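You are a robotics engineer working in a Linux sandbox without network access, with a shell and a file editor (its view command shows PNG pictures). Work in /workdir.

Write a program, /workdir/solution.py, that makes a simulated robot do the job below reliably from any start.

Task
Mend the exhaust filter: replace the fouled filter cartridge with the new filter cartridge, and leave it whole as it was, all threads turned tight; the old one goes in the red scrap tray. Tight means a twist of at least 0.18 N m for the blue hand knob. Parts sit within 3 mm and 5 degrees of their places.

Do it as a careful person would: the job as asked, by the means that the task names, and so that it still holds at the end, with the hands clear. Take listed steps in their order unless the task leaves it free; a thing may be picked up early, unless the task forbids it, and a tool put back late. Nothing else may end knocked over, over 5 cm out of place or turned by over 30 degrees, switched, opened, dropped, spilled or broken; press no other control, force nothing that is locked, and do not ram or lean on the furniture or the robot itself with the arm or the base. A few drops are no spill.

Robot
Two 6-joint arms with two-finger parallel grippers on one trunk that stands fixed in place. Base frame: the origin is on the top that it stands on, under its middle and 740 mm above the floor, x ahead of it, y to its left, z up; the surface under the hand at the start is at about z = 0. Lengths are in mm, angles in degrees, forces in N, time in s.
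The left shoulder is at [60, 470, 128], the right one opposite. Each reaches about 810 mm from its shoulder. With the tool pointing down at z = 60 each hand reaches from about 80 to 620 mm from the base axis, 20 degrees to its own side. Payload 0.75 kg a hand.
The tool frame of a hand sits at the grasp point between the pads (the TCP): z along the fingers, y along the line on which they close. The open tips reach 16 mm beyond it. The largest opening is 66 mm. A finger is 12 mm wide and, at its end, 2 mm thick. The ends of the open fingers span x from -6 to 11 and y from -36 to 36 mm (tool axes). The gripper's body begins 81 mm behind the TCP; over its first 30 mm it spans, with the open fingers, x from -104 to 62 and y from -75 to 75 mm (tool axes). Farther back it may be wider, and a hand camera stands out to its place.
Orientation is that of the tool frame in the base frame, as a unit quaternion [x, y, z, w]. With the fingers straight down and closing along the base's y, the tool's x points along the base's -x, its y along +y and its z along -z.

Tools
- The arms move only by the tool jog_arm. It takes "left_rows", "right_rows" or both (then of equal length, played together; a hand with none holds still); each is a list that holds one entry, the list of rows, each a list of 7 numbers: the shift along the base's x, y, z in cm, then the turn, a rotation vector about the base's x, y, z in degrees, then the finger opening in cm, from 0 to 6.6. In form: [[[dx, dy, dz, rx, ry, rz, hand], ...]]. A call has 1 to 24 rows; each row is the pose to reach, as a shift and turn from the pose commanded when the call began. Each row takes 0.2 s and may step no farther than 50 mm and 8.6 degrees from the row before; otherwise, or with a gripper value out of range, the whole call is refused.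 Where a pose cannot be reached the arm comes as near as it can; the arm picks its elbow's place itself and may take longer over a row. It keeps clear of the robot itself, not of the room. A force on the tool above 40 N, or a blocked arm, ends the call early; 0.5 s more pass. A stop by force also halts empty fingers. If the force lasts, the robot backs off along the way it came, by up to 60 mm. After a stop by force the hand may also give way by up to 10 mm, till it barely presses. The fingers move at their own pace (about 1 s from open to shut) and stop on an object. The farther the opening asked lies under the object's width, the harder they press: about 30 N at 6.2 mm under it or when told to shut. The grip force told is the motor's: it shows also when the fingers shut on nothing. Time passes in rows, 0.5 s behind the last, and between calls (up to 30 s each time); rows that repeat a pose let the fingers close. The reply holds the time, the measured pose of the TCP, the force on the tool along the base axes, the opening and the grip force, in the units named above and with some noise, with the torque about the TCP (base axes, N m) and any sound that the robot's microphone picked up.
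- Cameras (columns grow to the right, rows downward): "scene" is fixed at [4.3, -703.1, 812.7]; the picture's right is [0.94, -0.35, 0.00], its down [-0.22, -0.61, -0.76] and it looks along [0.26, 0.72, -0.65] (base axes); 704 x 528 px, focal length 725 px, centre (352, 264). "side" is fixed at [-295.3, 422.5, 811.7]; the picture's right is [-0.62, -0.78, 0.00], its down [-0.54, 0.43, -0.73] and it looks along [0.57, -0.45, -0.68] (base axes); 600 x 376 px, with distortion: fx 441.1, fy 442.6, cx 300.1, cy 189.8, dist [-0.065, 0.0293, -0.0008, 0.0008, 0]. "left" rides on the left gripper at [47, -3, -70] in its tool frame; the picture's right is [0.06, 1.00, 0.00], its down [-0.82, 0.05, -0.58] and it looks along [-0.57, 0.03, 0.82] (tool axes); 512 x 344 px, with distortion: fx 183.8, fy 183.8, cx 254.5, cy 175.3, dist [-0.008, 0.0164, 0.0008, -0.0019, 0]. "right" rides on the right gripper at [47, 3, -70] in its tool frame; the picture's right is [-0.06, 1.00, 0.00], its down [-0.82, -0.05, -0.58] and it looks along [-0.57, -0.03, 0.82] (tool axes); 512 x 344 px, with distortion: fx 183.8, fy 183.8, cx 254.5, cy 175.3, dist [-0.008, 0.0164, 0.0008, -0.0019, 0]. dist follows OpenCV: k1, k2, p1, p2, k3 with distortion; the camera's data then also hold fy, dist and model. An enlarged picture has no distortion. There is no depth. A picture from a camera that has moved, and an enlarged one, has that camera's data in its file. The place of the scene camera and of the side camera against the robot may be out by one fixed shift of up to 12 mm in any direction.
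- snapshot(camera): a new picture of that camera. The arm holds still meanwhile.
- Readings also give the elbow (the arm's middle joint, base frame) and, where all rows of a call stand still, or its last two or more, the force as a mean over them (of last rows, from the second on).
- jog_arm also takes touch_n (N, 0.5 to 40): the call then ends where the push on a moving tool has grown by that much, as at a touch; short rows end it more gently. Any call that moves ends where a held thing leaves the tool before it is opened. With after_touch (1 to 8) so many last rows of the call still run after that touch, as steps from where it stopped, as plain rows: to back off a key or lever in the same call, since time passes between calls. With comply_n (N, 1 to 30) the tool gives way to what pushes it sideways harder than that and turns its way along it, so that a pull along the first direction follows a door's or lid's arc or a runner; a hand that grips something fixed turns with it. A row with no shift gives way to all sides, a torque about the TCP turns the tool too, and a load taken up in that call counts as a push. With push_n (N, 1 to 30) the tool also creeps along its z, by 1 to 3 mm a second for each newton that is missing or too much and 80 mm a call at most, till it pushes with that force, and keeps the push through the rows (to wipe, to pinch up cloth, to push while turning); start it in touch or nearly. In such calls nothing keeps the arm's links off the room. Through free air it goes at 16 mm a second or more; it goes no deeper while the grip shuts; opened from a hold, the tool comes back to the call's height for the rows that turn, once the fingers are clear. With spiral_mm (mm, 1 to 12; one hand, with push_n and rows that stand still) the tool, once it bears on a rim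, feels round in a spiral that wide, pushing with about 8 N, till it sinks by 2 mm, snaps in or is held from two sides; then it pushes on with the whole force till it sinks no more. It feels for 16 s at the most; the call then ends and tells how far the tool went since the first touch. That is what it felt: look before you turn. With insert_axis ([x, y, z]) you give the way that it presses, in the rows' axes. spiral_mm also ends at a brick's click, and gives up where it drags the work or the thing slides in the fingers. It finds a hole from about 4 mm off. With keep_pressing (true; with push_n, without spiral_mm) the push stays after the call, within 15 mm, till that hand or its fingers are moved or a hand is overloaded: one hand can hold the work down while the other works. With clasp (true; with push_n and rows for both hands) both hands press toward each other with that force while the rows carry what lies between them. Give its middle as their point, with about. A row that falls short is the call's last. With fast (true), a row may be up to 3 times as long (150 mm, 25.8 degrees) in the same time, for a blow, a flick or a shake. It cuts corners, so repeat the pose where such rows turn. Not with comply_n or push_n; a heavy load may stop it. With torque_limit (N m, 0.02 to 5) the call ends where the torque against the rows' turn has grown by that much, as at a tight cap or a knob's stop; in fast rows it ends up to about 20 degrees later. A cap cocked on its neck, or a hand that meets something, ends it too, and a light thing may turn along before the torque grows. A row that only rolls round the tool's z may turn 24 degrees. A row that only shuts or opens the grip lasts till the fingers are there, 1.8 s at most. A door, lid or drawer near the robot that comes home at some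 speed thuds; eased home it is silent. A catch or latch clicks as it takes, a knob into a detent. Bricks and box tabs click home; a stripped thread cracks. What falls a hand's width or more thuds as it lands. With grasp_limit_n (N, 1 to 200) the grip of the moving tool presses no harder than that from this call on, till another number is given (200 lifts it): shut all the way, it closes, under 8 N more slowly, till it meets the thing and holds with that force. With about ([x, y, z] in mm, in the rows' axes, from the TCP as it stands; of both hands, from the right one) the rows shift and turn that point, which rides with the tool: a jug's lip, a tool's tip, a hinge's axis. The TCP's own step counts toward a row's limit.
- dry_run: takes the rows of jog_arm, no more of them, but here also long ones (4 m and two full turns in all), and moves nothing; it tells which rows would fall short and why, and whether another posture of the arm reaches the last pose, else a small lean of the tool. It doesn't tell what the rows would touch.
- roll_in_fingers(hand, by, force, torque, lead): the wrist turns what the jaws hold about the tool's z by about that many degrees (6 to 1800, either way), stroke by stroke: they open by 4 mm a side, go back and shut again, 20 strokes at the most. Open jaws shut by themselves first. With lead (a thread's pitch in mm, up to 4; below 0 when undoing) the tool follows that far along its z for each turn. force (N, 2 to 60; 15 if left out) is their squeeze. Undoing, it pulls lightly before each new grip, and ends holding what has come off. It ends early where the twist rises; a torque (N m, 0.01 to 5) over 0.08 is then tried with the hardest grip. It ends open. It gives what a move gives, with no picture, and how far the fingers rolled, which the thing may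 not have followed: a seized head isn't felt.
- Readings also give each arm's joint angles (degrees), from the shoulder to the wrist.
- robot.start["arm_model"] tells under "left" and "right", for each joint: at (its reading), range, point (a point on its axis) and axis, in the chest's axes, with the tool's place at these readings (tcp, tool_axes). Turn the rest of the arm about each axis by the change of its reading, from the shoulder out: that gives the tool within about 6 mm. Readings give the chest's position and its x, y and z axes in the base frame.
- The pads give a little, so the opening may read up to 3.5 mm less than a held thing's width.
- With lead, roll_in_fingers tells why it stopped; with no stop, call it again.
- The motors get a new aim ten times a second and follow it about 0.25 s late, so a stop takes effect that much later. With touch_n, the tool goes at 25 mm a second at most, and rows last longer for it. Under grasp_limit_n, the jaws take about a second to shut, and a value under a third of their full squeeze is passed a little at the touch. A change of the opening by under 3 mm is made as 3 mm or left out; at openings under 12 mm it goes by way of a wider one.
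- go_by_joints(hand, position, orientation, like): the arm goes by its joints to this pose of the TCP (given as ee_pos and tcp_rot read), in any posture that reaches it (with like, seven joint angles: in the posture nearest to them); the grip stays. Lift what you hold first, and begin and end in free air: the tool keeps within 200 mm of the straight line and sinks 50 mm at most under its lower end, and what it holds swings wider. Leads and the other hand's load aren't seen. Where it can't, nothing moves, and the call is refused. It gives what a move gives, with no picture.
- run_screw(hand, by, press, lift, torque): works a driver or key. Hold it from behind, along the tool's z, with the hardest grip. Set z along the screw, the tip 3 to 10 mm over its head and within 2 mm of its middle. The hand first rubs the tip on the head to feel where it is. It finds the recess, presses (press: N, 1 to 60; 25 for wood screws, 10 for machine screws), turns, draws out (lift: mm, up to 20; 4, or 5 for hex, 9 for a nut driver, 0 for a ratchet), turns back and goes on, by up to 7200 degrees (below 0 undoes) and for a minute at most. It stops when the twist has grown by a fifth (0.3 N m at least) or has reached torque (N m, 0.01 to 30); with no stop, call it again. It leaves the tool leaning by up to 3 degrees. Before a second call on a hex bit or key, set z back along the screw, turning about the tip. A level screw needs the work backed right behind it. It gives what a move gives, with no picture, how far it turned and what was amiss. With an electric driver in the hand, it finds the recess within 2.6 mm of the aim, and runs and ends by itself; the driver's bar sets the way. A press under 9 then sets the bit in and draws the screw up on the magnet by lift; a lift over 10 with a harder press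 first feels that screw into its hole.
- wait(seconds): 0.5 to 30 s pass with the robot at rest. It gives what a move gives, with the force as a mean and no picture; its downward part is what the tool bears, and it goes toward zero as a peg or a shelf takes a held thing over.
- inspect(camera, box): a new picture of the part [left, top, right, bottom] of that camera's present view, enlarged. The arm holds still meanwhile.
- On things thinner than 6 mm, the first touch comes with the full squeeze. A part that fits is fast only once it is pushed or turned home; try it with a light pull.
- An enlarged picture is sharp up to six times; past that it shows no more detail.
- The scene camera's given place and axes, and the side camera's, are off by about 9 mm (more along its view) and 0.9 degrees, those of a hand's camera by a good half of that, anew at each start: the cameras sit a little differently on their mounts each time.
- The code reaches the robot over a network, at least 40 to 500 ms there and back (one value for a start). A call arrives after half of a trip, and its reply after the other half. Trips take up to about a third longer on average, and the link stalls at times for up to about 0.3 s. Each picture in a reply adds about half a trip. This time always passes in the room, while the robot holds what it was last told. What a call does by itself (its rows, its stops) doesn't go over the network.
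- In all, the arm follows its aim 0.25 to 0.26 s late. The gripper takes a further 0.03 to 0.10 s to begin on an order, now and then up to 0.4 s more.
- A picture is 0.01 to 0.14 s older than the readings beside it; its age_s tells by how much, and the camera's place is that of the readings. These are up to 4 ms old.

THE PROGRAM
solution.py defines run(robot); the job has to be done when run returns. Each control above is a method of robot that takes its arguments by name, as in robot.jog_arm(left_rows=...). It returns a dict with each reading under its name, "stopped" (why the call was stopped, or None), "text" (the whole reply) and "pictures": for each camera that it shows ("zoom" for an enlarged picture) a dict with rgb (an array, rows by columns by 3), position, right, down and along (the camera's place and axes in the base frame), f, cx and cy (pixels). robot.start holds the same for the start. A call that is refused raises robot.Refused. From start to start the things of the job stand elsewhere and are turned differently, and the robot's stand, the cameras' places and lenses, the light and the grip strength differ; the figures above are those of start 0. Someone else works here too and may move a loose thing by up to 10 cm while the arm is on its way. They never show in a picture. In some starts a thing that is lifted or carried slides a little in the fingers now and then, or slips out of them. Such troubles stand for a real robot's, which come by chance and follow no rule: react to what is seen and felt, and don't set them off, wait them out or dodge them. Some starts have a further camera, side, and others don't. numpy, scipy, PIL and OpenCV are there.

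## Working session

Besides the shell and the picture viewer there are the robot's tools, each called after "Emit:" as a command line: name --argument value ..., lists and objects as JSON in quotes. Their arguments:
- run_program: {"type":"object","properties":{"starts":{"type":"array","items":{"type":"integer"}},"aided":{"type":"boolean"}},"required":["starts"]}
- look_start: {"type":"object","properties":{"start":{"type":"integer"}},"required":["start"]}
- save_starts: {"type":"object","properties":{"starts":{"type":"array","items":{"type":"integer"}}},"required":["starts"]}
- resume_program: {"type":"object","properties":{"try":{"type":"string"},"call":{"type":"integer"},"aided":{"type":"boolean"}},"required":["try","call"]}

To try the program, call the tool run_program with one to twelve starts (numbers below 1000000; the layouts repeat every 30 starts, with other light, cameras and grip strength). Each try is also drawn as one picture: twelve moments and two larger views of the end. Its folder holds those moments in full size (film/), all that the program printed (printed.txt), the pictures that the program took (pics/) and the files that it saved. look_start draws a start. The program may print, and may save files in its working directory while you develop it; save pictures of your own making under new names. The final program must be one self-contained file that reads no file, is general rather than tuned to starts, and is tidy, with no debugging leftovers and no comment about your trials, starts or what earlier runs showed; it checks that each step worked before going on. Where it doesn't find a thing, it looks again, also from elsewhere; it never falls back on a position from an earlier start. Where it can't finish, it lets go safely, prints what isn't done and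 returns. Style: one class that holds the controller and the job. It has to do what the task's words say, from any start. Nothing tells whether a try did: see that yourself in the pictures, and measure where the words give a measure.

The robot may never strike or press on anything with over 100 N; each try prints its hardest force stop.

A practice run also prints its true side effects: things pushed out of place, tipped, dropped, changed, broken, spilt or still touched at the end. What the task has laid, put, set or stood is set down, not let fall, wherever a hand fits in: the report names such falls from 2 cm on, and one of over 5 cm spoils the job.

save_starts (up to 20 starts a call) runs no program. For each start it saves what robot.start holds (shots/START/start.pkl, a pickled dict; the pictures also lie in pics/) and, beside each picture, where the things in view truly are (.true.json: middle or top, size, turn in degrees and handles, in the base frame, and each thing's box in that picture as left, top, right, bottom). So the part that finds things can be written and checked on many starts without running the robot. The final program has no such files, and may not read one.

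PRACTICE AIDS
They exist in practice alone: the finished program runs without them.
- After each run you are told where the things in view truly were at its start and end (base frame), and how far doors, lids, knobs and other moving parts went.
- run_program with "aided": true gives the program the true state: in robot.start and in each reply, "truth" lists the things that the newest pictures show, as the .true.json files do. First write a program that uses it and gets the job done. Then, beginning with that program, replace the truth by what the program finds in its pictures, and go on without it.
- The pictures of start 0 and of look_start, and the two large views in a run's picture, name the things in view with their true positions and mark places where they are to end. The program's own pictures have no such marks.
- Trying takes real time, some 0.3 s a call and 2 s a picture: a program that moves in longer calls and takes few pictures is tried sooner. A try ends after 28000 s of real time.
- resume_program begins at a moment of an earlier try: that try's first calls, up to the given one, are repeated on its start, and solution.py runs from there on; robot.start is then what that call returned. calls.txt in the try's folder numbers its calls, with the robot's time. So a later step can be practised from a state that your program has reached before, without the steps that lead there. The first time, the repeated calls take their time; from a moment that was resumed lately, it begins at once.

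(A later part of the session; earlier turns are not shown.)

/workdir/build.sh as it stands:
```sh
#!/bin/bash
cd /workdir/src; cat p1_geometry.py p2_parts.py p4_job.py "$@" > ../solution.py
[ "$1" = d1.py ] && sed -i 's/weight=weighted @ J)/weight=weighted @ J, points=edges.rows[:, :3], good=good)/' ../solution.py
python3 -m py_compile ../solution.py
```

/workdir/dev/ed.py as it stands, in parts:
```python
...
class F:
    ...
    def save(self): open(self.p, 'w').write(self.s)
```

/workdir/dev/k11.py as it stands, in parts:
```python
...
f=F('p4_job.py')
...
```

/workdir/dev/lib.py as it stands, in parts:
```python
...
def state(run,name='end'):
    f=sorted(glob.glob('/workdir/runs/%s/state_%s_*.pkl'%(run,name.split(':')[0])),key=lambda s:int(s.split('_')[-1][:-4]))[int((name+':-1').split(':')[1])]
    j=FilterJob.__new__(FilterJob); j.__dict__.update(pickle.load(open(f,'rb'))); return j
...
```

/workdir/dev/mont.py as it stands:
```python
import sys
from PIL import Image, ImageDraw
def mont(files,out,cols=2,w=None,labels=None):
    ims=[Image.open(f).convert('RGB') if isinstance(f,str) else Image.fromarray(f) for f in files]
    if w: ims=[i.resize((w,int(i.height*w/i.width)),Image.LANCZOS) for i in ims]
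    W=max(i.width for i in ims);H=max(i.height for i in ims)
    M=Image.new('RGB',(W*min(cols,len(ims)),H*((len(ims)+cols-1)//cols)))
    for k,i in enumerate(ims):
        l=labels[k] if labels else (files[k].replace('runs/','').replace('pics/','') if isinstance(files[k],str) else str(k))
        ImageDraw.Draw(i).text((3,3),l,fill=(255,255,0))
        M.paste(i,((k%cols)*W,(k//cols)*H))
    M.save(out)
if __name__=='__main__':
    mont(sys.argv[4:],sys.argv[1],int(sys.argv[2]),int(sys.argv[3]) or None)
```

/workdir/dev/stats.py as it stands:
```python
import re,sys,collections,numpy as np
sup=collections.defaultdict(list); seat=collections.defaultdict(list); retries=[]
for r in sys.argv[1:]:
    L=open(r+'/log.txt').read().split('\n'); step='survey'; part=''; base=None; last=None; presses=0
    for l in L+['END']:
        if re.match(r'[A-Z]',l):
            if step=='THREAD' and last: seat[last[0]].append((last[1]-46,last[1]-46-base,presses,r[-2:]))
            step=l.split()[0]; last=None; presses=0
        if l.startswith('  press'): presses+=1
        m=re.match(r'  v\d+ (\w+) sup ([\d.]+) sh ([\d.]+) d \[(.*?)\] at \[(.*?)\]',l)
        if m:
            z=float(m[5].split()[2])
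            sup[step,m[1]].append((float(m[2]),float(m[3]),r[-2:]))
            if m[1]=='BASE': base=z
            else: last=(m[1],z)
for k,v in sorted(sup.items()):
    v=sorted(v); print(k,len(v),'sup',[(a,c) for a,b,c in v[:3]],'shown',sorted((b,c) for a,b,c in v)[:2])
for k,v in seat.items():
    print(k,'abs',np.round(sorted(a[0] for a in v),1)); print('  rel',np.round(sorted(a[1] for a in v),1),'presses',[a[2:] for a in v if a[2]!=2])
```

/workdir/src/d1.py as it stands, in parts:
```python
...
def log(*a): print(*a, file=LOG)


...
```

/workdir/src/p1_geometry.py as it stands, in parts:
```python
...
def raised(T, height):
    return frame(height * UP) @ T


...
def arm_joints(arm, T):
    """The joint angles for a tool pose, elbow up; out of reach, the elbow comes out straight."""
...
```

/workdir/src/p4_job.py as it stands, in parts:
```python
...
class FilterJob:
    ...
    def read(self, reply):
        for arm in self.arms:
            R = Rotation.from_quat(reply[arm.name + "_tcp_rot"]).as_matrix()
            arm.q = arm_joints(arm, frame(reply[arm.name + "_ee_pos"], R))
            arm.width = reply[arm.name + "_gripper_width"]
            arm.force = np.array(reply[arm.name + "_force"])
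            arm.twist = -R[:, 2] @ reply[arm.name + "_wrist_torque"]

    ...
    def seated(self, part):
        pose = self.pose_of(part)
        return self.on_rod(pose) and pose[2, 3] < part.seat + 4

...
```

Emit:
run_program --starts '[101,102,103,104,105,106,107,108,109,110,111,112]'

```text
start 101: the program ran to its end; ended at 562 s after 287 calls; force stops 0; side effects: none; picture: runs/039_start101/film.png
truly, at the start (base frame, mm): new filter cartridge middle [224.0, -174.0, 37.0], turned 0.0 degrees; steel filter dome middle [285.0, -20.0, 92.0], turned -90.0 degrees; blue hand knob middle [285.0, -20.0, 150.0], turned -90.0 degrees; scrap top [305.0, 265.0, 4.0], turned -90.0 degrees; red scrap tray middle [305.0, 265.0, 18.0], turned -90.0 degrees; filter leaflet middle [530.0, -1.0, 133.0], turned -91.0 degrees
truly, at the end (base frame, mm): new filter cartridge middle [285.0, -20.0, 83.0], turned -45.0 degrees; steel filter dome middle [284.0, -20.0, 92.0], turned -90.0 degrees; blue hand knob middle [285.0, -20.0, 150.0], turned -15.0 degrees; fouled filter cartridge middle [305.0, 269.0, 41.0], turned -30.0 degrees; scrap top [305.0, 265.0, 4.0], turned -90.0 degrees; red scrap tray middle [305.0, 265.0, 18.0], turned -90.0 degrees
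The cartridge is changed and the knob is tight.

start 102: the program ran to its end; ended at 779 s after 328 calls; force stops 0; side effects: none; picture: runs/039_start102/film.png
truly, at the start (base frame, mm): new filter cartridge middle [17.0, -99.0, 37.0], turned -116.0 degrees; steel filter dome middle [185.0, -70.0, 92.0], turned -90.0 degrees; blue hand knob middle [185.0, -70.0, 150.0], turned -90.0 degrees; scrap top [205.0, 215.0, 4.0], turned -90.0 degrees; filter leaflet middle [424.0, -150.0, 133.0], turned -106.0 degrees; red scrap tray middle [205.0, 215.0, 18.0], turned -90.0 degrees
truly, at the end (base frame, mm): new filter cartridge middle [185.0, -70.0, 83.0], turned 156.0 degrees; steel filter dome middle [185.0, -70.0, 92.0], turned -88.0 degrees; blue hand knob middle [185.0, -70.0, 150.0], turned -95.0 degrees; fouled filter cartridge middle [209.0, 219.0, 41.0], turned 1.0 degrees; scrap top [205.0, 215.0, 4.0], turned -90.0 degrees; red scrap tray middle [205.0, 215.0, 18.0], turned -90.0 degrees; filter leaflet middle [424.0, -150.0, 133.0], turned -106.0 degrees
> the knob is not where it was
The cartridge is changed and the knob is tight.

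start 103: the program ran to its end; ended at 642 s after 345 calls; force stops 0; side effects: none; picture: runs/039_start103/film.png
truly, at the start (base frame, mm): new filter cartridge middle [248.0, 93.0, 37.0], turned 113.0 degrees; steel filter dome middle [285.0, -20.0, 92.0], turned -90.0 degrees; blue hand knob middle [285.0, -20.0, 150.0], turned -90.0 degrees; scrap top [305.0, 265.0, 4.0], turned -90.0 degrees; red scrap tray middle [305.0, 265.0, 18.0], turned -90.0 degrees; filter leaflet middle [547.0, 11.0, 133.0], turned -91.0 degrees
truly, at the end (base frame, mm): new filter cartridge middle [285.0, -20.0, 83.0], turned 76.0 degrees; steel filter dome middle [284.0, -20.0, 92.0], turned -90.0 degrees; blue hand knob middle [285.0, -20.0, 150.0], turned -16.0 degrees; fouled filter cartridge middle [309.0, 265.0, 41.0], turned -30.0 degrees; scrap top [305.0, 265.0, 4.0], turned -90.0 degrees; red scrap tray middle [305.0, 265.0, 18.0], turned -90.0 degrees
The cartridge is changed and the knob is tight.

start 104: the program ran to its end; ended at 655 s after 312 calls; force stops 0; side effects: none; picture: runs/039_start104/film.png
truly, at the start (base frame, mm): new filter cartridge middle [265.0, 9.0, 37.0], turned -14.0 degrees; steel filter dome middle [285.0, -70.0, 92.0], turned -90.0 degrees; blue hand knob middle [285.0, -70.0, 150.0], turned -90.0 degrees; scrap top [305.0, 215.0, 4.0], turned -90.0 degrees; red scrap tray middle [305.0, 215.0, 18.0], turned -90.0 degrees; filter leaflet middle [537.0, -146.0, 133.0], turned -82.0 degrees
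truly, at the end (base frame, mm): new filter cartridge middle [285.0, -70.0, 83.0], turned 1.0 degrees; steel filter dome middle [285.0, -71.0, 92.0], turned -89.0 degrees; blue hand knob middle [285.0, -70.0, 150.0], turned 103.0 degrees; fouled filter cartridge middle [299.0, 223.0, 41.0], turned -47.0 degrees; scrap top [305.0, 215.0, 4.0], turned -90.0 degrees; red scrap tray middle [305.0, 215.0, 18.0], turned -90.0 degrees
The cartridge is changed and the knob is tight.

start 105: the program ran to its end; ended at 560 s after 279 calls; force stops 0; side effects: none; picture: runs/039_start105/film.png
truly, at the start (base frame, mm): new filter cartridge middle [72.0, -187.0, 37.0], turned -30.0 degrees; steel filter dome middle [185.0, -120.0, 92.0], turned -90.0 degrees; blue hand knob middle [185.0, -120.0, 150.0], turned -90.0 degrees; scrap top [205.0, 165.0, 4.0], turned -90.0 degrees; filter leaflet middle [436.0, -218.0, 133.0], turned -73.0 degrees
truly, at the end (base frame, mm): new filter cartridge middle [185.0, -120.0, 83.0], turned 5.0 degrees; steel filter dome middle [185.0, -120.0, 92.0], turned -86.0 degrees; blue hand knob middle [185.0, -120.0, 150.0], turned 65.0 degrees; fouled filter cartridge middle [203.0, 168.0, 41.0], turned -16.0 degrees; scrap top [205.0, 165.0, 4.0], turned -90.0 degrees; filter leaflet middle [436.0, -218.0, 133.0], turned -73.0 degrees; red scrap tray middle [205.0, 165.0, 18.0], turned -90.0 degrees
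The cartridge is changed and the knob is tight.

start 106: the program ran to its end; ended at 610 s after 316 calls; force stops 0; side effects: none; picture: runs/039_start106/film.png
truly, at the start (base frame, mm): new filter cartridge middle [341.0, -216.0, 37.0], turned -114.0 degrees; steel filter dome middle [285.0, -70.0, 92.0], turned -90.0 degrees; blue hand knob middle [285.0, -70.0, 150.0], turned -90.0 degrees; scrap top [305.0, 215.0, 4.0], turned -90.0 degrees; red scrap tray middle [305.0, 215.0, 18.0], turned -90.0 degrees; filter leaflet middle [530.0, -148.0, 133.0], turned -105.0 degrees
truly, at the end (base frame, mm): new filter cartridge middle [285.0, -70.0, 83.0], turned -10.0 degrees; steel filter dome middle [285.0, -70.0, 92.0], turned -89.0 degrees; blue hand knob middle [285.0, -70.0, 150.0], turned -54.0 degrees; fouled filter cartridge middle [305.0, 217.0, 41.0], turned -47.0 degrees; scrap top [305.0, 215.0, 4.0], turned -90.0 degrees; red scrap tray middle [305.0, 215.0, 18.0], turned -90.0 degrees
The cartridge is changed and the knob is tight.

start 107: the program ran to its end; ended at 572 s after 282 calls; force stops 0; side effects: none; picture: runs/039_start107/film.png
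truly, at the start (base frame, mm): new filter cartridge middle [299.0, 7.0, 37.0], turned 23.0 degrees; steel filter dome middle [185.0, -70.0, 92.0], turned -90.0 degrees; blue hand knob middle [185.0, -70.0, 150.0], turned -90.0 degrees; scrap top [205.0, 215.0, 4.0], turned -90.0 degrees; red scrap tray middle [205.0, 215.0, 18.0], turned -90.0 degrees; filter leaflet middle [505.0, -158.0, 133.0], turned -102.0 degrees
truly, at the end (base frame, mm): new filter cartridge middle [185.0, -70.0, 83.0], turned -38.0 degrees; steel filter dome middle [186.0, -70.0, 92.0], turned -90.0 degrees; blue hand knob middle [185.0, -70.0, 150.0], turned -70.0 degrees; fouled filter cartridge middle [207.0, 216.0, 41.0], turned -16.0 degrees; scrap top [205.0, 215.0, 4.0], turned -90.0 degrees; red scrap tray middle [205.0, 215.0, 18.0], turned -90.0 degrees; filter leaflet middle [505.0, -158.0, 133.0], turned -102.0 degrees
The cartridge is changed and the knob is tight.

start 108: the program ran to its end; ended at 596 s after 314 calls; force stops 0; side effects: none; picture: runs/039_start108/film.png
truly, at the start (base frame, mm): new filter cartridge middle [287.0, -157.0, 37.0], turned -67.0 degrees; steel filter dome middle [285.0, -20.0, 92.0], turned -90.0 degrees; blue hand knob middle [285.0, -20.0, 150.0], turned -90.0 degrees; scrap top [305.0, 265.0, 4.0], turned -90.0 degrees; red scrap tray middle [305.0, 265.0, 18.0], turned -90.0 degrees; filter leaflet middle [539.0, -7.0, 133.0], turned -92.0 degrees
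truly, at the end (base frame, mm): new filter cartridge middle [285.0, -20.0, 83.0], turned -112.0 degrees; steel filter dome middle [285.0, -19.0, 92.0], turned -90.0 degrees; blue hand knob middle [285.0, -20.0, 150.0], turned 30.0 degrees; fouled filter cartridge middle [307.0, 265.0, 41.0], turned -31.0 degrees; scrap top [305.0, 265.0, 4.0], turned -90.0 degrees; red scrap tray middle [305.0, 265.0, 18.0], turned -90.0 degrees
The cartridge is changed and the knob is tight.

start 109: the program ran to its end; ended at 579 s after 294 calls; force stops 0; side effects: none; picture: runs/039_start109/film.png
truly, at the start (base frame, mm): new filter cartridge middle [145.0, -145.0, 37.0], turned -3.0 degrees; steel filter dome middle [235.0, -20.0, 92.0], turned -90.0 degrees; blue hand knob middle [235.0, -20.0, 150.0], turned -90.0 degrees; scrap top [255.0, 265.0, 4.0], turned -90.0 degrees; red scrap tray middle [255.0, 265.0, 18.0], turned -90.0 degrees; filter leaflet middle [562.0, 54.0, 133.0], turned -87.0 degrees
truly, at the end (base frame, mm): new filter cartridge middle [235.0, -20.0, 83.0], turned 44.0 degrees; steel filter dome middle [235.0, -21.0, 92.0], turned -85.0 degrees; blue hand knob middle [235.0, -20.0, 150.0], turned -20.0 degrees; fouled filter cartridge middle [256.0, 266.0, 41.0], turned -33.0 degrees; scrap top [255.0, 265.0, 4.0], turned -90.0 degrees; red scrap tray middle [255.0, 265.0, 18.0], turned -90.0 degrees
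The cartridge is changed and the knob is tight.

start 110: the program ran to its end; ended at 690 s after 297 calls; force stops 0; side effects: none; picture: runs/039_start110/film.png
truly, at the start (base frame, mm): new filter cartridge middle [157.0, -130.0, 37.0], turned 63.0 degrees; steel filter dome middle [235.0, -20.0, 92.0], turned -90.0 degrees; blue hand knob middle [235.0, -20.0, 150.0], turned -90.0 degrees; scrap top [255.0, 265.0, 4.0], turned -90.0 degrees; red scrap tray middle [255.0, 265.0, 18.0], turned -90.0 degrees; filter leaflet middle [474.0, -44.0, 133.0], turned -100.0 degrees
truly, at the end (base frame, mm): new filter cartridge middle [235.0, -20.0, 83.0], turned 99.0 degrees; steel filter dome middle [235.0, -19.0, 92.0], turned -89.0 degrees; blue hand knob middle [235.0, -20.0, 150.0], turned -25.0 degrees; fouled filter cartridge middle [256.0, 269.0, 41.0], turned -16.0 degrees; scrap top [255.0, 265.0, 4.0], turned -90.0 degrees; red scrap tray middle [255.0, 265.0, 18.0], turned -90.0 degrees
The cartridge is changed and the knob is tight.

start 111: the program ran to its end; ended at 668 s after 339 calls; force stops 0; side effects: none; picture: runs/039_start111/film.png
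truly, at the start (base frame, mm): new filter cartridge middle [384.0, 15.0, 37.0], turned -79.0 degrees; steel filter dome middle [285.0, -20.0, 92.0], turned -90.0 degrees; blue hand knob middle [285.0, -20.0, 150.0], turned -90.0 degrees; scrap top [305.0, 265.0, 4.0], turned -90.0 degrees; red scrap tray middle [305.0, 265.0, 18.0], turned -90.0 degrees
truly, at the end (base frame, mm): new filter cartridge middle [285.0, -20.0, 83.0], turned -23.0 degrees; steel filter dome middle [285.0, -19.0, 92.0], turned -89.0 degrees; blue hand knob middle [285.0, -20.0, 150.0], turned -140.0 degrees; fouled filter cartridge middle [307.0, 268.0, 41.0], turned -31.0 degrees; scrap top [305.0, 265.0, 4.0], turned -90.0 degrees; red scrap tray middle [305.0, 265.0, 18.0], turned -90.0 degrees
The cartridge is changed and the knob is tight.

start 112: the program ran to its end; ended at 605 s after 307 calls; force stops 0; side effects: none; picture: runs/039_start112/film.png
truly, at the start (base frame, mm): new filter cartridge middle [113.0, -245.0, 37.0], turned 99.0 degrees; steel filter dome middle [285.0, -120.0, 92.0], turned -90.0 degrees; blue hand knob middle [285.0, -120.0, 150.0], turned -90.0 degrees; scrap top [305.0, 165.0, 4.0], turned -90.0 degrees; filter leaflet middle [601.0, -227.0, 133.0], turned -104.0 degrees; red scrap tray middle [305.0, 165.0, 18.0], turned -90.0 degrees
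truly, at the end (base frame, mm): new filter cartridge middle [285.0, -120.0, 83.0], turned 173.0 degrees; steel filter dome middle [285.0, -119.0, 92.0], turned -89.0 degrees; blue hand knob middle [285.0, -120.0, 150.0], turned -164.0 degrees; fouled filter cartridge middle [304.0, 168.0, 41.0], turned -30.0 degrees; scrap top [305.0, 165.0, 4.0], turned -90.0 degrees; red scrap tray middle [305.0, 165.0, 18.0], turned -90.0 degrees
The cartridge is changed and the knob is tight.
```

```bash
cd /workdir; cp -r src src_v4; cat > dev/summ.py <<'E'
import re,sys
for r in sys.argv[1:]:
    t=open(r+'/log.txt').read()
    scr=t[t.rindex('\nSCREW'):] if '\nSCREW' in t else ''
    tries=len(re.findall(r'press 5 ',scr.split('\nTIGHTEN')[0]))
    tw=re.findall(r'turn (\d+) q \S+ twist (\S+) z (\S+)',t)
    run=[float(b) for a,b,c in tw if a=='60'][:-1]; fin=[float(b) for a,b,c in tw if a=='3']
    th=[len(re.findall(r'press',s.split('\nPICK')[0]))for s in t.split('\nTHREAD')[1:]]
    print(r[-3:],'miss',t.count('settle False'),'knobtries',tries,'thread presses',th,'unscrew',len(re.findall('lead',t.split('\nSET_ASIDE')[0])),'free max %.2f'%max(run or [0]),'final',fin,tw[-1][2] if tw else '','fing',min(re.findall(r'fingers (\S+)',t)),'rec',t.count('RECOVER'),'snd',t.count('SOUND'))
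E
python3 dev/summ.py runs/039_*; python3 dev/stats.py runs/039_*
```

```text
101 miss 1 knobtries 1 thread presses [2, 2] unscrew 7 free max 0.07 final [0.15, 0.35, 0.44] 137.67 fing 0.95 rec 0 snd 0
102 miss 0 knobtries 2 thread presses [2, 2] unscrew 7 free max 0.08 final [0.22, 0.3, 0.39] 137.62 fing 0.94 rec 1 snd 0
103 miss 6 knobtries 1 thread presses [5, 3] unscrew 7 free max 0.10 final [0.23, 0.36, 0.43] 137.67 fing 0.90 rec 0 snd 0
104 miss 4 knobtries 1 thread presses [4, 2] unscrew 7 free max 0.11 final [0.24, 0.33, 0.38, 0.49] 137.62 fing 0.91 rec 0 snd 0
105 miss 0 knobtries 1 thread presses [2, 2] unscrew 7 free max 0.07 final [0.17, 0.31, 0.37, 0.43] 137.66 fing 0.97 rec 0 snd 0
106 miss 1 knobtries 1 thread presses [2, 6] unscrew 7 free max 0.17 final [0.22, 0.31, 0.4, 0.41] 137.57 fing 0.95 rec 0 snd 0
107 miss 0 knobtries 1 thread presses [2, 2] unscrew 7 free max 0.08 final [0.2, 0.34, 0.39, 0.46] 137.66 fing 1.00 rec 0 snd 0
108 miss 1 knobtries 2 thread presses [2, 2] unscrew 7 free max 0.09 final [0.24, 0.32, 0.42] 137.66 fing 0.98 rec 0 snd 0
109 miss 4 knobtries 1 thread presses [2, 2] unscrew 7 free max 0.07 final [0.21, 0.34, 0.42] 137.66 fing 0.94 rec 0 snd 0
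110 miss 3 knobtries 1 thread presses [2, 3] unscrew 7 free max 0.06 final [0.22, 0.36, 0.42] 137.67 fing 0.92 rec 0 snd 0
111 miss 6 knobtries 2 thread presses [2, 2] unscrew 7 free max 0.08 final [0.27, 0.32, 0.4] 137.20 fing 0.99 rec 0 snd 0
112 miss 1 knobtries 2 thread presses [2, 2] unscrew 7 free max 0.06 final [0.18, 0.3, 0.4] 137.67 fing 0.98 rec 0 snd 0
('LOCATE', 'CARTRIDGE') 32 sup [(0.16, '11'), (0.18, '04'), (0.2, '11')] shown [(0.17, '11'), (0.32, '11')]
('LOCATE', 'KNOB') 12 sup [(0.12, '02'), (0.13, '02'), (0.15, '02')] shown [(0.62, '02'), (0.66, '02')]
('PICK', 'CARTRIDGE') 72 sup [(0.71, '12'), (0.72, '02'), (0.72, '07')] shown [(0.71, '12'), (0.81, '08')]
('PICK', 'DOME') 72 sup [(0.66, '01'), (0.66, '03'), (0.68, '03')] shown [(0.9, '01'), (0.9, '07')]
('PICK', 'KNOB') 40 sup [(0.0, '02'), (0.89, '03'), (0.89, '08')] shown [(0.0, '02'), (1.0, '01')]
('SCRAP', 'CARTRIDGE') 24 sup [(0.72, '04'), (0.73, '05'), (0.75, '02')] shown [(0.76, '12'), (1.0, '01')]
('SCREW', 'BASE') 16 sup [(0.88, '05'), (0.89, '06'), (0.9, '07')] shown [(0.29, '07'), (0.3, '08')]
('SCREW', 'KNOB') 20 sup [(0.89, '02'), (0.92, '05'), (0.92, '06')] shown [(1.0, '01'), (1.0, '02')]
('SET_ASIDE', 'DOME') 24 sup [(0.73, '01'), (0.76, '07'), (0.77, '03')] shown [(1.0, '01'), (1.0, '01')]
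('SET_ASIDE', 'KNOB') 26 sup [(0.88, '03'), (0.89, '05'), (0.9, '02')] shown [(1.0, '01'), (1.0, '01')]
('THREAD', 'BASE') 24 sup [(0.86, '07'), (0.89, '02'), (0.91, '10')] shown [(0.48, '02'), (0.5, '04')]
('THREAD', 'CARTRIDGE') 53 sup [(0.64, '04'), (0.67, '04'), (0.67, '08')] shown [(0.75, '02'), (0.81, '06')]
('THREAD', 'DOME') 54 sup [(0.61, '06'), (0.62, '06'), (0.69, '02')] shown [(0.89, '05'), (0.9, '06')]
('TIGHTEN', 'KNOB') 12 sup [(0.74, '09'), (0.8, '08'), (0.84, '02')] shown [(1.0, '01'), (1.0, '02')]
('UNSCREW', 'KNOB') 24 sup [(0.88, '01'), (0.91, '05'), (0.92, '02')] shown [(1.0, '01'), (1.0, '01')]
CARTRIDGE abs [0.5 0.5 0.7 0.7 0.8 0.8 0.9 1.  1.1 1.2 1.2 1.7]
  rel [-0.7 -0.2 -0.   0.   0.1  0.4  0.4  0.5  0.5  0.8  1.2  1.3] presses [(5, '03'), (4, '04')]
DOME abs [0.7 0.7 0.9 1.2 1.4 1.5 1.5 1.5 1.6 1.7 2.  2.2]
  rel [0.1 0.4 0.7 0.8 0.8 0.8 0.9 1.1 1.2 1.2 1.8 2.7] presses [(3, '03'), (6, '06'), (3, '10')]
```

```bash
cd /workdir; for s in 103 106; do echo == $s; ./L 039_start$s | awk '/^THREAD/{p=1} /^PICK/{p=0} p' | cut -c1-120; done; for s in 111 112; do echo == $s;  ./L 039_start$s | awk '/^SCREW/{p=1} /width/{p=0} p' | cut -c1-120; done
```

```text
== 103
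THREAD  call 166 t 349 left
  v35 BASE sup 0.95 sh 0.69 d [-0.5 -0.3 -0.2] at [279.8 -19.4  -0.2] lean 0.1
  v36 CARTRIDGE sup 0.77 sh 1.00 d [ 0.6  0.  -0.1] at [280.4 -18.5 156.3] lean 0.4
  settle True 6 [ 0.7 -0.6  0.5 -0.   0.1] z 210
  v37 CARTRIDGE sup 0.76 sh 1.00 d [ 0.1  0.  -0.1] at [278.9 -20.6  86.2] lean 0.3
  settle False 7 [ 2.9  0.4  2.3  0.  -0.2] z 142
  press -16 short 21.0 [ 2.75 -2.36 37.  ] F [-4.5  9.2 20.9] foot [283.35 -23.11  82.79]
  v38 CARTRIDGE sup 0.80 sh 1.00 d [-1.4  1.   0.5] at [280.5 -21.8  91.1] lean 1.5
  settle True 5 [ 0.2 -0.3  0.2  0.3 -0. ] z 142
  press -16 short 19.7 [ 0.7  -0.48 35.69] F [-3.1  6.  18.2] foot [281.47 -21.25  81.44]
  v39 CARTRIDGE sup 0.77 sh 1.00 d [0.1 0.4 0.1] at [280.  -19.6  84.1] lean 0.9
  settle True 2 [-0.1 -0.1  1.   0.1  0. ] z 141
  press -16 short 20.2 [ 0.53 -0.78 36.19] F [-4.4  7.5 22.7] foot [282.34 -21.15  81.95]
  v40 CARTRIDGE sup 0.79 sh 1.00 d [0.1 0.1 0.1] at [280.1 -20.4  86.7] lean 0.8
  settle False 7 [-0.5  0.6 -1.3 -0.3  0.4] z 141
  press -16 short 2.9 [ 0.28  0.6  18.86] F [ 0.5 -2.3  3.1] foot [279.58 -17.99  64.69]
  press 5 short 7.0 [-0.17  0.48  2.05] F [-1.2  0.8 10.4] foot [279.97 -19.1   47.85]
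  v41 CARTRIDGE sup 0.78 sh 0.85 d [0.3 0.2 0. ] at [279.9 -18.6  47.9] lean 0.3
  v42 CARTRIDGE sup 0.81 sh 0.87 d [ 0.4 -0.1 -1. ] at [279.9 -18.5  47.1] lean 0.2
THREAD  call 227 t 432 right
  v46 BASE sup 0.99 sh 0.54 d [ 0.  -0.1  0.6] at [280.5 -19.    0.6] lean 0.1
  v47 DOME sup 0.81 sh 1.00 d [-0.4 -0.3  0.4] at [281.7 -19.5 160.7] lean 0.1
  settle True 2 [ 0.7 -0.3 -0.  -0.  -0.2] z 215
  v48 DOME sup 0.79 sh 1.00 d [-0.5 -0.3  0.1] at [279.2 -17.9  74.5] lean 0.4
  settle False 7 [ 1.3 -0.7  0.5 -0.4 -0. ] z 129
  press 0 short 6.7 [-1.1  -0.29  6.69] F [1.4 3.1 0.2] foot [279.69 -18.78  53.33]
  v49 DOME sup 0.79 sh 1.00 d [-0.1 -0.3 -0.2] at [277.5 -20.7  68.9] lean 1.8
  settle False 7 [ 0.   1.2 -0.1 -0.1  0. ] z 129
  press 0 short 1.2 [-0.67 -0.27  1.15] F [3.8 8.9 3.4] foot [280.   -18.85  47.79]
  press 5 short 6.0 [-0.67 -0.19  1.05] F [-0.5  3.1  5.9] foot [280.13 -18.52  47.69]
  v50 DOME sup 0.74 sh 0.94 d [-0.6 -0.3  0. ] at [279.  -19.1  47.7] lean 0.3
  v51 DOME sup 0.81 sh 0.93 d [-0.3 -0.3  0.1] at [279.2 -19.7  47.7] lean 0.4
== 106
THREAD  call 159 t 344 right
  v35 BASE sup 0.96 sh 0.82 d [0.3 0.7 0.8] at [284.6 -68.    0.8] lean 0.2
  v36 CARTRIDGE sup 0.77 sh 1.00 d [ 0.   0.1 -0.4] at [283.2 -69.2 157.9] lean 0.4
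  settle True 2 [-0.1  0.3 -1.7  0.  -0.1] z 214
  v37 CARTRIDGE sup 0.75 sh 1.00 d [-0.7 -0.2  0.2] at [281.7 -67.8  86.4] lean 1.2
  settle True 2 [-0.3 -0.1 -1.2  0.3  0.1] z 146
  press -16 short 0.0 [-0.03  0.56 16.04] F [0.9 0.8 1.6] foot [284.49 -67.03  62.88]
  press 5 short 4.9 [ 0.7   0.31 -0.06] F [-1.2 -0.7 15.6] foot [285.66 -67.02  46.77]
  v38 CARTRIDGE sup 0.78 sh 0.86 d [ 0.4 -0.2 -0. ] at [286.5 -67.6  46.7] lean 1.4
  v39 CARTRIDGE sup 0.90 sh 0.81 d [-0.7 -0.6 -0. ] at [286.2 -68.1  46.8] lean 1.8
THREAD  call 187 t 387 right
  v43 BASE sup 0.98 sh 0.54 d [0.4 0.5 0.7] at [284.7 -68.1   0.7] lean 0.2
  v44 DOME sup 0.80 sh 1.00 d [-0.3 -0.2 -0.1] at [284.4 -72.1 160.3] lean 0.4
  settle False 7 [ 0.4  0.9  2.  -0.3 -0.1] z 217
  v45 DOME sup 0.81 sh 1.00 d [ 0.  -0.3 -0.3] at [285.7 -66.2  72. ] lean 0.6
  settle True 3 [ 0.  -0.4 -0.5  0.3  0.2] z 131
  press 0 short 4.8 [0.01 0.68 4.74] F [ 0.  -0.3 12.8] foot [284.85 -67.03  51.47]
  press 5 short 9.5 [0.01 0.4  4.47] F [-0.8 -3.2 17. ] foot [285.09 -66.81  51.2 ]
  v46 DOME sup 0.77 sh 0.91 d [-0.3  0.4  0.2] at [284.2 -66.   51.4] lean 1.2
  v47 DOME sup 0.78 sh 1.00 d [ 0.4 -0.4 -0.3] at [284.3 -67.1  67.6] lean 0.9
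  settle True 6 [ 0.2 -0.4  1.4 -0.3 -0. ] z 131
  press 0 short 5.1 [0.42 0.51 5.13] F [-0.4 -0.6  8.6] foot [285.43 -67.15  51.86]
  press 5 short 9.8 [0.12 0.51 4.83] F [-2.5 -5.1 15. ] foot [285.13 -67.15  51.56]
  v48 DOME sup 0.61 sh 0.93 d [-0.7  0.5  0. ] at [284.3 -65.9  51.6] lean 1.2
  v49 DOME sup 0.82 sh 1.00 d [ 0.7 -0.8 -0.2] at [287.3 -70.   68. ] lean 1.9
  settle True 2 [ 0.2  0.6 -0.4  0.1 -0. ] z 131
  press 0 short 4.7 [-0.4   0.15  4.73] F [0.5 0.5 0.4] foot [285.54 -67.29  51.46]
  press 5 short 5.0 [0.4  0.21 0.05] F [2.1 4.2 8.8] foot [285.51 -67.1   46.78]
  v50 DOME sup 0.62 sh 0.90 d [-0.9  0.2  0.3] at [283.7 -66.7  47.1] lean 0.9
  v51 DOME sup 0.78 sh 0.93 d [-1.1 -1.4  0.3] at [282.6 -69.3  47.5] lean 1.1
== 111
SCREW  call 238 t 473 right
  v54 BASE sup 0.97 sh 0.34 d [0.1 0.5 2.6] at [282.5 -17.3   2.6] lean 0.5
  v55 KNOB sup 0.96 sh 1.00 d [-0.1  0.3  0.1] at [279.6 -17.1 159.2] lean 0.9
  settle True 2 [-0.7 -0.4  2.  -0.   0.3] z 179
  settle False 7 [ 1.  -0.1  0.3  0.   0.1] z 176
  press 5 short 7.0 [1.17 0.87 2.03] F [5.  8.5 7.6] foot [283.43 -15.09 148.32]
  press -8 short 1.6 [0.76 0.   6.4 ] F [-3.9 -7.6 -2.9] foot [281.43 -15.47 156.34]
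  v56 KNOB sup 0.98 sh 1.00 d [-0.2  0.8  0.3] at [281.3 -14.7 156.6] lean 1.0
  v57 BASE sup 0.98 sh 0.36 d [0.3 0.6 2.6] at [282.6 -17.2   2.6] lean 0.4
  v58 KNOB sup 0.96 sh 1.00 d [-0.   0.3 -0.2] at [282.8 -17.3 159.1] lean 0.8
  settle True 2 [-0.8 -0.1 -0.3 -0.1  0.2] z 179
  settle False 7 [ 0.7  0.1 -0.5 -0.   0. ] z 176
  press 5 short 5.4 [ 0.38 -0.26  0.39] F [4.1 6.5 6. ] foot [282.7  -16.32 146.71]
  press -8 short 8.0 [-0.01 -0.02 -0.04] F [ -2.6  -5.6 -13.4] foot [281.71 -16.92 144.11]
  settle True 3 [ 0.5 -0.1 -1.5  0.   0.1] z 166
== 112
SCREW  call 225 t 439 right
  v51 BASE sup 0.96 sh 0.39 d [0.8 0.3 2.7] at [ 289.8 -120.6    2.7] lean 0.4
  v52 KNOB sup 1.00 sh 1.00 d [ 1.2 -0.4 -0.1] at [ 289.5 -119.5  157.5] lean 1.2
  settle True 2 [-0.2 -0.3 -0.4 -0.3 -0.1] z 178
  settle True 3 [ 0.5 -0.4 -0.7  0.  -0.1] z 176
  press 5 short 7.0 [ 1.47 -0.67  2.01] F [-0.9  0.  15.8] foot [ 291.22 -120.04  148.34]
  press -8 short 0.6 [0.37 0.45 8.62] F [-0.1  0.9 -3.3] foot [ 294.81 -121.94  157.22]
  v53 KNOB sup 0.98 sh 1.00 d [0.7 0.2 0.2] at [ 295.7 -121.7  157.4] lean 1.7
  v54 BASE sup 0.95 sh 0.36 d [0.7 0.2 2.3] at [ 289.6 -120.7    2.3] lean 0.4
  v55 KNOB sup 0.98 sh 1.00 d [-0.3 -1.2 -0.2] at [ 287.7 -122.   158.9] lean 0.8
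  settle True 3 [0.5 0.6 0.4 0.  0. ] z 178
  settle True 1 [-0.3 -0.   0.4  0.1  0.4] z 176
  press 5 short 2.8 [-1.06 -0.71 -2.2 ] F [-0.4 -1.5  8.9] foot [ 288.3  -120.38  143.82]
  press -8 short 7.9 [-0.1   0.1   0.09] F [  2.9   2.3 -30.5] foot [ 288.1  -121.59  140.8 ]
  settle True 1 [-0.9  0.5  1.  -0.2  0.1] z 166
```

```bash
cd /workdir; ls runs/036_start97/film; sed -n '128,132p;198,205p' runs/036_start97/calls.txt | cut -c1-150; python3 - <<'E'
from PIL import Image
import glob,numpy as np
fs=sorted(glob.glob('/workdir/runs/036_start97/film/*'))
ims=[Image.open(f).convert('RGB').resize((528,396)) for f in fs[4:8]]
Image.fromarray(np.vstack([np.hstack(ims[:2]),np.hstack(ims[2:])])).save('/workdir/v/f.png'); print(fs[4:8])
E
```

```text
00_0s.png
01_24s.png
02_51s.png
03_105s.png
04_138s.png
05_181s.png
06_232s.png
07_288s.png
08_362s.png
09_480s.png
10_610s.png
11_738s.png
128 279.7 s jog_arm
129 282.1 s jog_arm
130 284.5 s jog_arm
131 284.6 s inspect
132 287.8 s jog_arm
198 392.2 s jog_arm
199 392.3 s inspect
200 394.8 s jog_arm
201 400.2 s jog_arm
202 403.6 s jog_arm
203 405.4 s jog_arm
204 405.5 s inspect
205 407.9 s jog_arm
['/workdir/runs/036_start97/film/04_138s.png', '/workdir/runs/036_start97/film/05_181s.png', '/workdir/runs/036_start97/film/06_232s.png', '/workdir/runs/036_start97/film/07_288s.png']
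```

View /workdir/v/f.png

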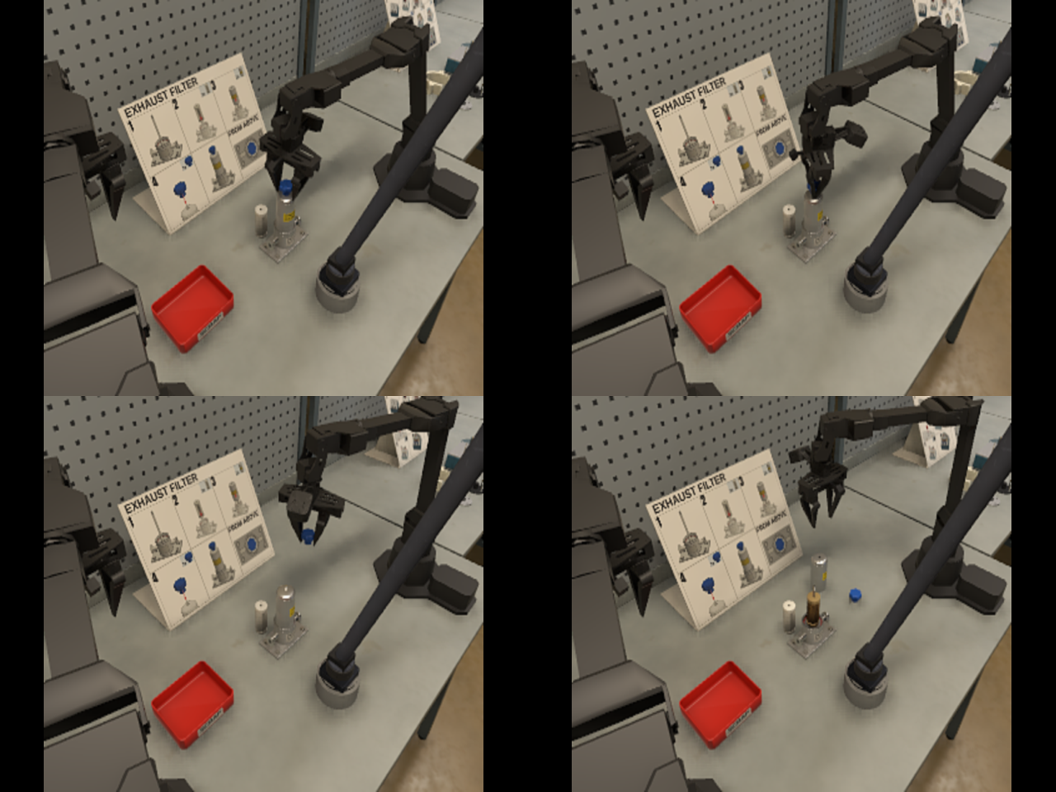

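```bash
cd /workdir; python3 - <<'E'
from PIL import Image
import glob,numpy as np
fs=sorted(glob.glob('/workdir/runs/036_start97/film/*'))
ims=[Image.open(f).convert('RGB').resize((528,396)) for f in fs[8:10]]+[Image.open('/workdir/runs/036_start97/o0%d.jpg'%n).convert('RGB').resize((528,396)) for n in (25,41)]
Image.fromarray(np.vstack([np.hstack(ims[:2]),np.hstack(ims[2:])])).save('/workdir/v/f.png')
E
```

```text
(no output)
```

View /workdir/v/f.png

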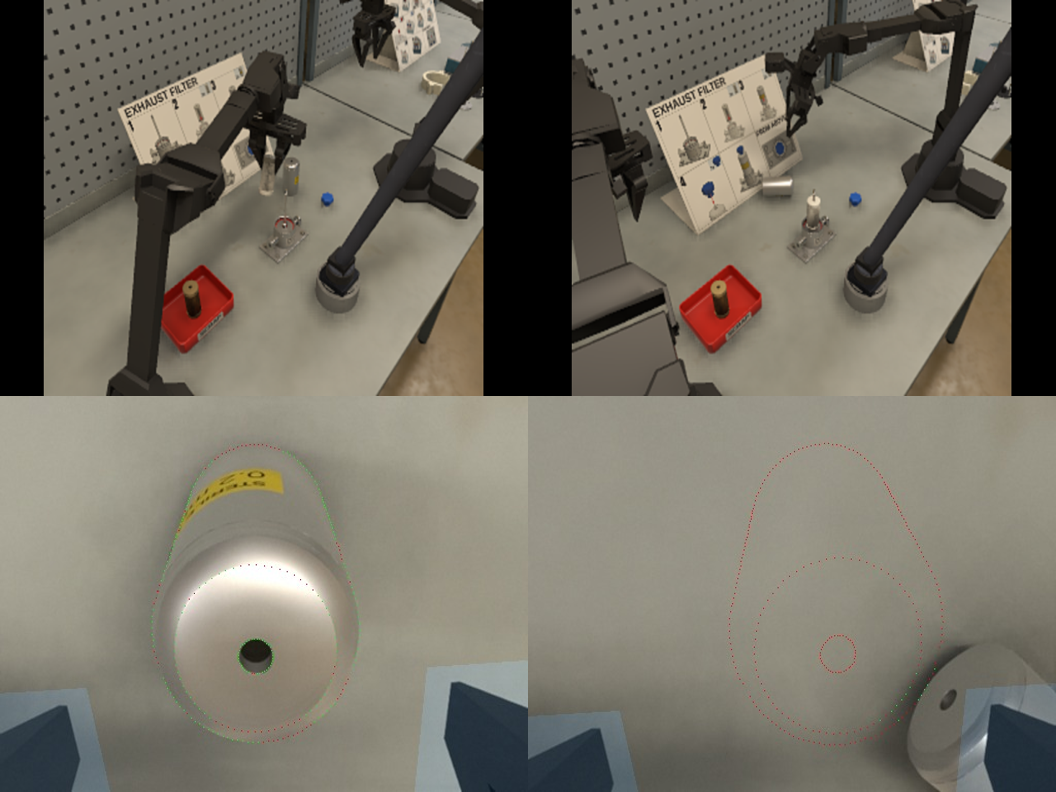

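```bash
cd /workdir; sed -i 's/pose\[2, 3\] < part.seat + 4$/pose[2, 3] < part.seat + 3.5/' src/p4_job.py; grep -n 'part.seat + 3.5' src/p4_job.py; cat src/r3.py; ./build.sh d1.py r3.py
```

```text
767:        return self.on_rod(pose) and pose[2, 3] < part.seat + 3.5


class Dropper(Dev):
    def __init__(self, robot):
        super().__init__(robot)
        self.rng = np.random.default_rng(int(abs(robot.start['left_ee_pos'][0] * 1000)))
        self.dropped = set()

    def lift(self, arm):
        super().lift(arm)
        part = arm.held
        key = (part.name, self.on_rod(part.pose))
        if key in self.dropped or key in DROP_NOT: return
        self.dropped.add(key)
        r = self.rng
        if True:
            place = self.free_place(arm, part)
            h = r.uniform(35, 70)
            T = raised(place, h) @ inv(arm.grip)
            self.travel(arm, T)
            self.slide(arm, nudged(T, np.r_[0, 0, 0, 0, r.uniform(18, 32), 0]))
        log('DROP', part.name, self.pose_of(part)[:3, 3])
        part.pose, arm.held = self.pose_of(part), None
        self.set_fingers(arm, OPEN)
        raise LookupError('dropped ' + part.name)


DROP_NOT = [('dome', True), ('knob', True)]


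def run(robot):
    j = Dropper(Counter(robot))
    try:
        j.work()
    except Exception as e:
        import traceback; traceback.print_exc(file=LOG); print('FAILED', repr(e))
    j.dump('end')
```

Emit:
run_program --starts '[113,114,115,116]'

```text
start 113: the program ran to its end; ended at 520 s after 232 calls; force stops 0; side effects: none; picture: runs/040_start113/film.png
truly, at the start (base frame, mm): new filter cartridge middle [57.0, -189.0, 37.0], turned 170.0 degrees; steel filter dome middle [185.0, -120.0, 92.0], turned -90.0 degrees; blue hand knob middle [185.0, -120.0, 150.0], turned -90.0 degrees; scrap top [205.0, 165.0, 4.0], turned -90.0 degrees; filter leaflet middle [485.0, -123.0, 133.0], turned -91.0 degrees; red scrap tray middle [205.0, 165.0, 18.0], turned -90.0 degrees
truly, at the end (base frame, mm): new filter cartridge middle [295.0, -7.0, 17.0], turned -177.0 degrees; steel filter dome middle [314.0, -139.0, 46.0], turned -179.0 degrees; blue hand knob middle [295.0, -220.0, 13.0], turned 10.0 degrees; fouled filter cartridge middle [205.0, 169.0, 41.0], turned -26.0 degrees; scrap top [205.0, 165.0, 4.0], turned -90.0 degrees; red scrap tray middle [205.0, 165.0, 18.0], turned -90.0 degrees; filter leaflet middle [485.0, -123.0, 133.0], turned -91.0 degrees
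Stopped because the right arm's way is blocked. Not done: fit the new cartridge, fit the dome, screw the knob tight.

start 114: the program ran to its end; ended at 655 s after 270 calls; force stops 0; side effects: none; picture: runs/040_start114/film.png
truly, at the start (base frame, mm): new filter cartridge middle [181.0, -199.0, 37.0], turned -74.0 degrees; steel filter dome middle [235.0, -70.0, 92.0], turned -90.0 degrees; blue hand knob middle [235.0, -70.0, 150.0], turned -90.0 degrees; scrap top [255.0, 215.0, 4.0], turned -90.0 degrees; red scrap tray middle [255.0, 215.0, 18.0], turned -90.0 degrees; filter leaflet middle [510.0, -166.0, 133.0], turned -99.0 degrees
truly, at the end (base frame, mm): new filter cartridge middle [158.0, 26.0, 17.0], turned -31.0 degrees; steel filter dome middle [305.0, -212.0, 46.0], turned -105.0 degrees; blue hand knob middle [116.0, -102.0, 13.0], turned 56.0 degrees; fouled filter cartridge middle [249.0, 221.0, 41.0], turned -68.0 degrees; scrap top [255.0, 215.0, 4.0], turned -90.0 degrees; red scrap tray middle [255.0, 215.0, 18.0], turned -90.0 degrees; filter leaflet middle [510.0, -166.0, 133.0], turned -99.0 degrees
> the fouled cartridge is not where it was
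Stopped because the right arm's way is blocked. Not done: fit the new cartridge, fit the dome, screw the knob tight.

start 115: the program ran to its end; ended at 1285 s after 552 calls; force stops 0; side effects: none; picture: runs/040_start115/film.png
truly, at the start (base frame, mm): new filter cartridge middle [313.0, 52.0, 37.0], turned -19.0 degrees; steel filter dome middle [235.0, 30.0, 92.0], turned -90.0 degrees; blue hand knob middle [235.0, 30.0, 150.0], turned -90.0 degrees; scrap top [255.0, 315.0, 4.0], turned -90.0 degrees; red scrap tray middle [255.0, 315.0, 18.0], turned -90.0 degrees
truly, at the end (base frame, mm): new filter cartridge middle [235.0, 30.0, 83.0], turned -171.0 degrees; steel filter dome middle [235.0, 31.0, 92.0], turned -55.0 degrees; blue hand knob middle [235.0, 30.0, 150.0], turned -93.0 degrees; fouled filter cartridge middle [251.0, 325.0, 41.0], turned 138.0 degrees; scrap top [255.0, 315.0, 4.0], turned -90.0 degrees; red scrap tray middle [255.0, 315.0, 18.0], turned -90.0 degrees
> the dome has slipped
> the dome is not where it was
The cartridge is changed and the knob is tight.

start 116: the program ran to its end; ended at 1243 s after 632 calls; force stops 0; side effects: none; picture: runs/040_start116/film.png
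truly, at the start (base frame, mm): new filter cartridge middle [280.0, -105.0, 37.0], turned -19.0 degrees; steel filter dome middle [285.0, -20.0, 92.0], turned -90.0 degrees; blue hand knob middle [285.0, -20.0, 150.0], turned -90.0 degrees; scrap top [305.0, 265.0, 4.0], turned -90.0 degrees; red scrap tray middle [305.0, 265.0, 18.0], turned -90.0 degrees; filter leaflet middle [509.0, -104.0, 133.0], turned -84.0 degrees
truly, at the end (base frame, mm): new filter cartridge middle [285.0, -20.0, 83.0], turned 135.0 degrees; steel filter dome middle [285.0, -21.0, 92.0], turned 52.0 degrees; blue hand knob middle [285.0, -20.0, 150.0], turned -110.0 degrees; fouled filter cartridge middle [306.0, 268.0, 41.0], turned 164.0 degrees; scrap top [305.0, 265.0, 4.0], turned -90.0 degrees; red scrap tray middle [305.0, 265.0, 18.0], turned -90.0 degrees
> the dome has slipped
> the dome is not where it was
The cartridge is changed and the knob is tight.
```

```bash
cd /workdir; for s in 113 114; do ./L 040_start$s | tail -8 | cut -c1-150; tail -8 runs/040_start$s/calls.txt | tr '\n' ';'; echo; done; python3 - <<'E'
exec(open('dev/lib.py').read())
for s in (113,114):
    j=state('040_start%d'%s,'pick'); a=j.arms[1]; print(a.q,a.sag,a.offsets)
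    j=state('040_start%d'%s,'end'); a=j.arms[1]; print(a.q,a.sag, j.new.tried[-1][:3,3], [arm_joints(a,raised(j.new.tried[-1],h)) for h in (0,80,190,285)])
E
```

```text
  settle True 1 [-1.2 -0.1 -0.4  0.2  0.6] z 101
  v49 CARTRIDGE sup 0.79 sh 1.00 d [-0.8  0.1 -0.2] at [  60.7 -190.4    0.5] lean 1.1
  settle True 1 [ 0.4  0.3 -0.1 -0.1 -0. ] z 60
  width 30.9
  v50 CARTRIDGE sup 0.83 sh 1.00 d [ 0.1 -0.9  0.1] at [  61.6 -192.   164.4] lean 1.6
DROP new cartridge [300.65 -68.13  57.92]
RECOVER LookupError('dropped new cartridge') 227
LOCATE new cartridge 227
225 506.9 s jog_arm;226 508.9 s jog_arm;227 511.2 s jog_arm;228 513.0 s jog_arm;229 513.9 s jog_arm;230 515.0 s jog_arm;231 515.8 s jog_arm;232 520.4 s jog_arm;
  settle True 1 [-1.2  0.2 -1.5  0.3  0.2] z 101
  v59 CARTRIDGE sup 0.83 sh 1.00 d [-0.7 -0.  -0.1] at [ 188.5 -198.6    1. ] lean 1.2
  settle True 2 [-0.7 -1.  -0.  -0.1 -0.1] z 61
  width 30.0
  v60 CARTRIDGE sup 0.76 sh 1.00 d [-0.6  0.8  0.5] at [ 189.5 -197.9  164.6] lean 1.8
DROP new cartridge [120.96 -43.9   45.01]
RECOVER LookupError('dropped new cartridge') 262
LOCATE new cartridge 262
263 646.8 s jog_arm;264 647.8 s jog_arm;265 648.9 s jog_arm;266 650.0 s jog_arm;267 651.3 s jog_arm;268 652.3 s jog_arm;269 653.3 s jog_arm;270 654.3 s jog_arm;
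[ 22.51 -21.68  93.42   0.36 107.    22.96] [-0.07 -1.06 -0.48  0.01  0.14  0.02] [-0.08  0.   -0.57  0.01  0.26 -0.34]Traceback (most recent call last):
  File "<stdin>", line 4, in <module>
IndexError: list index out of range
```

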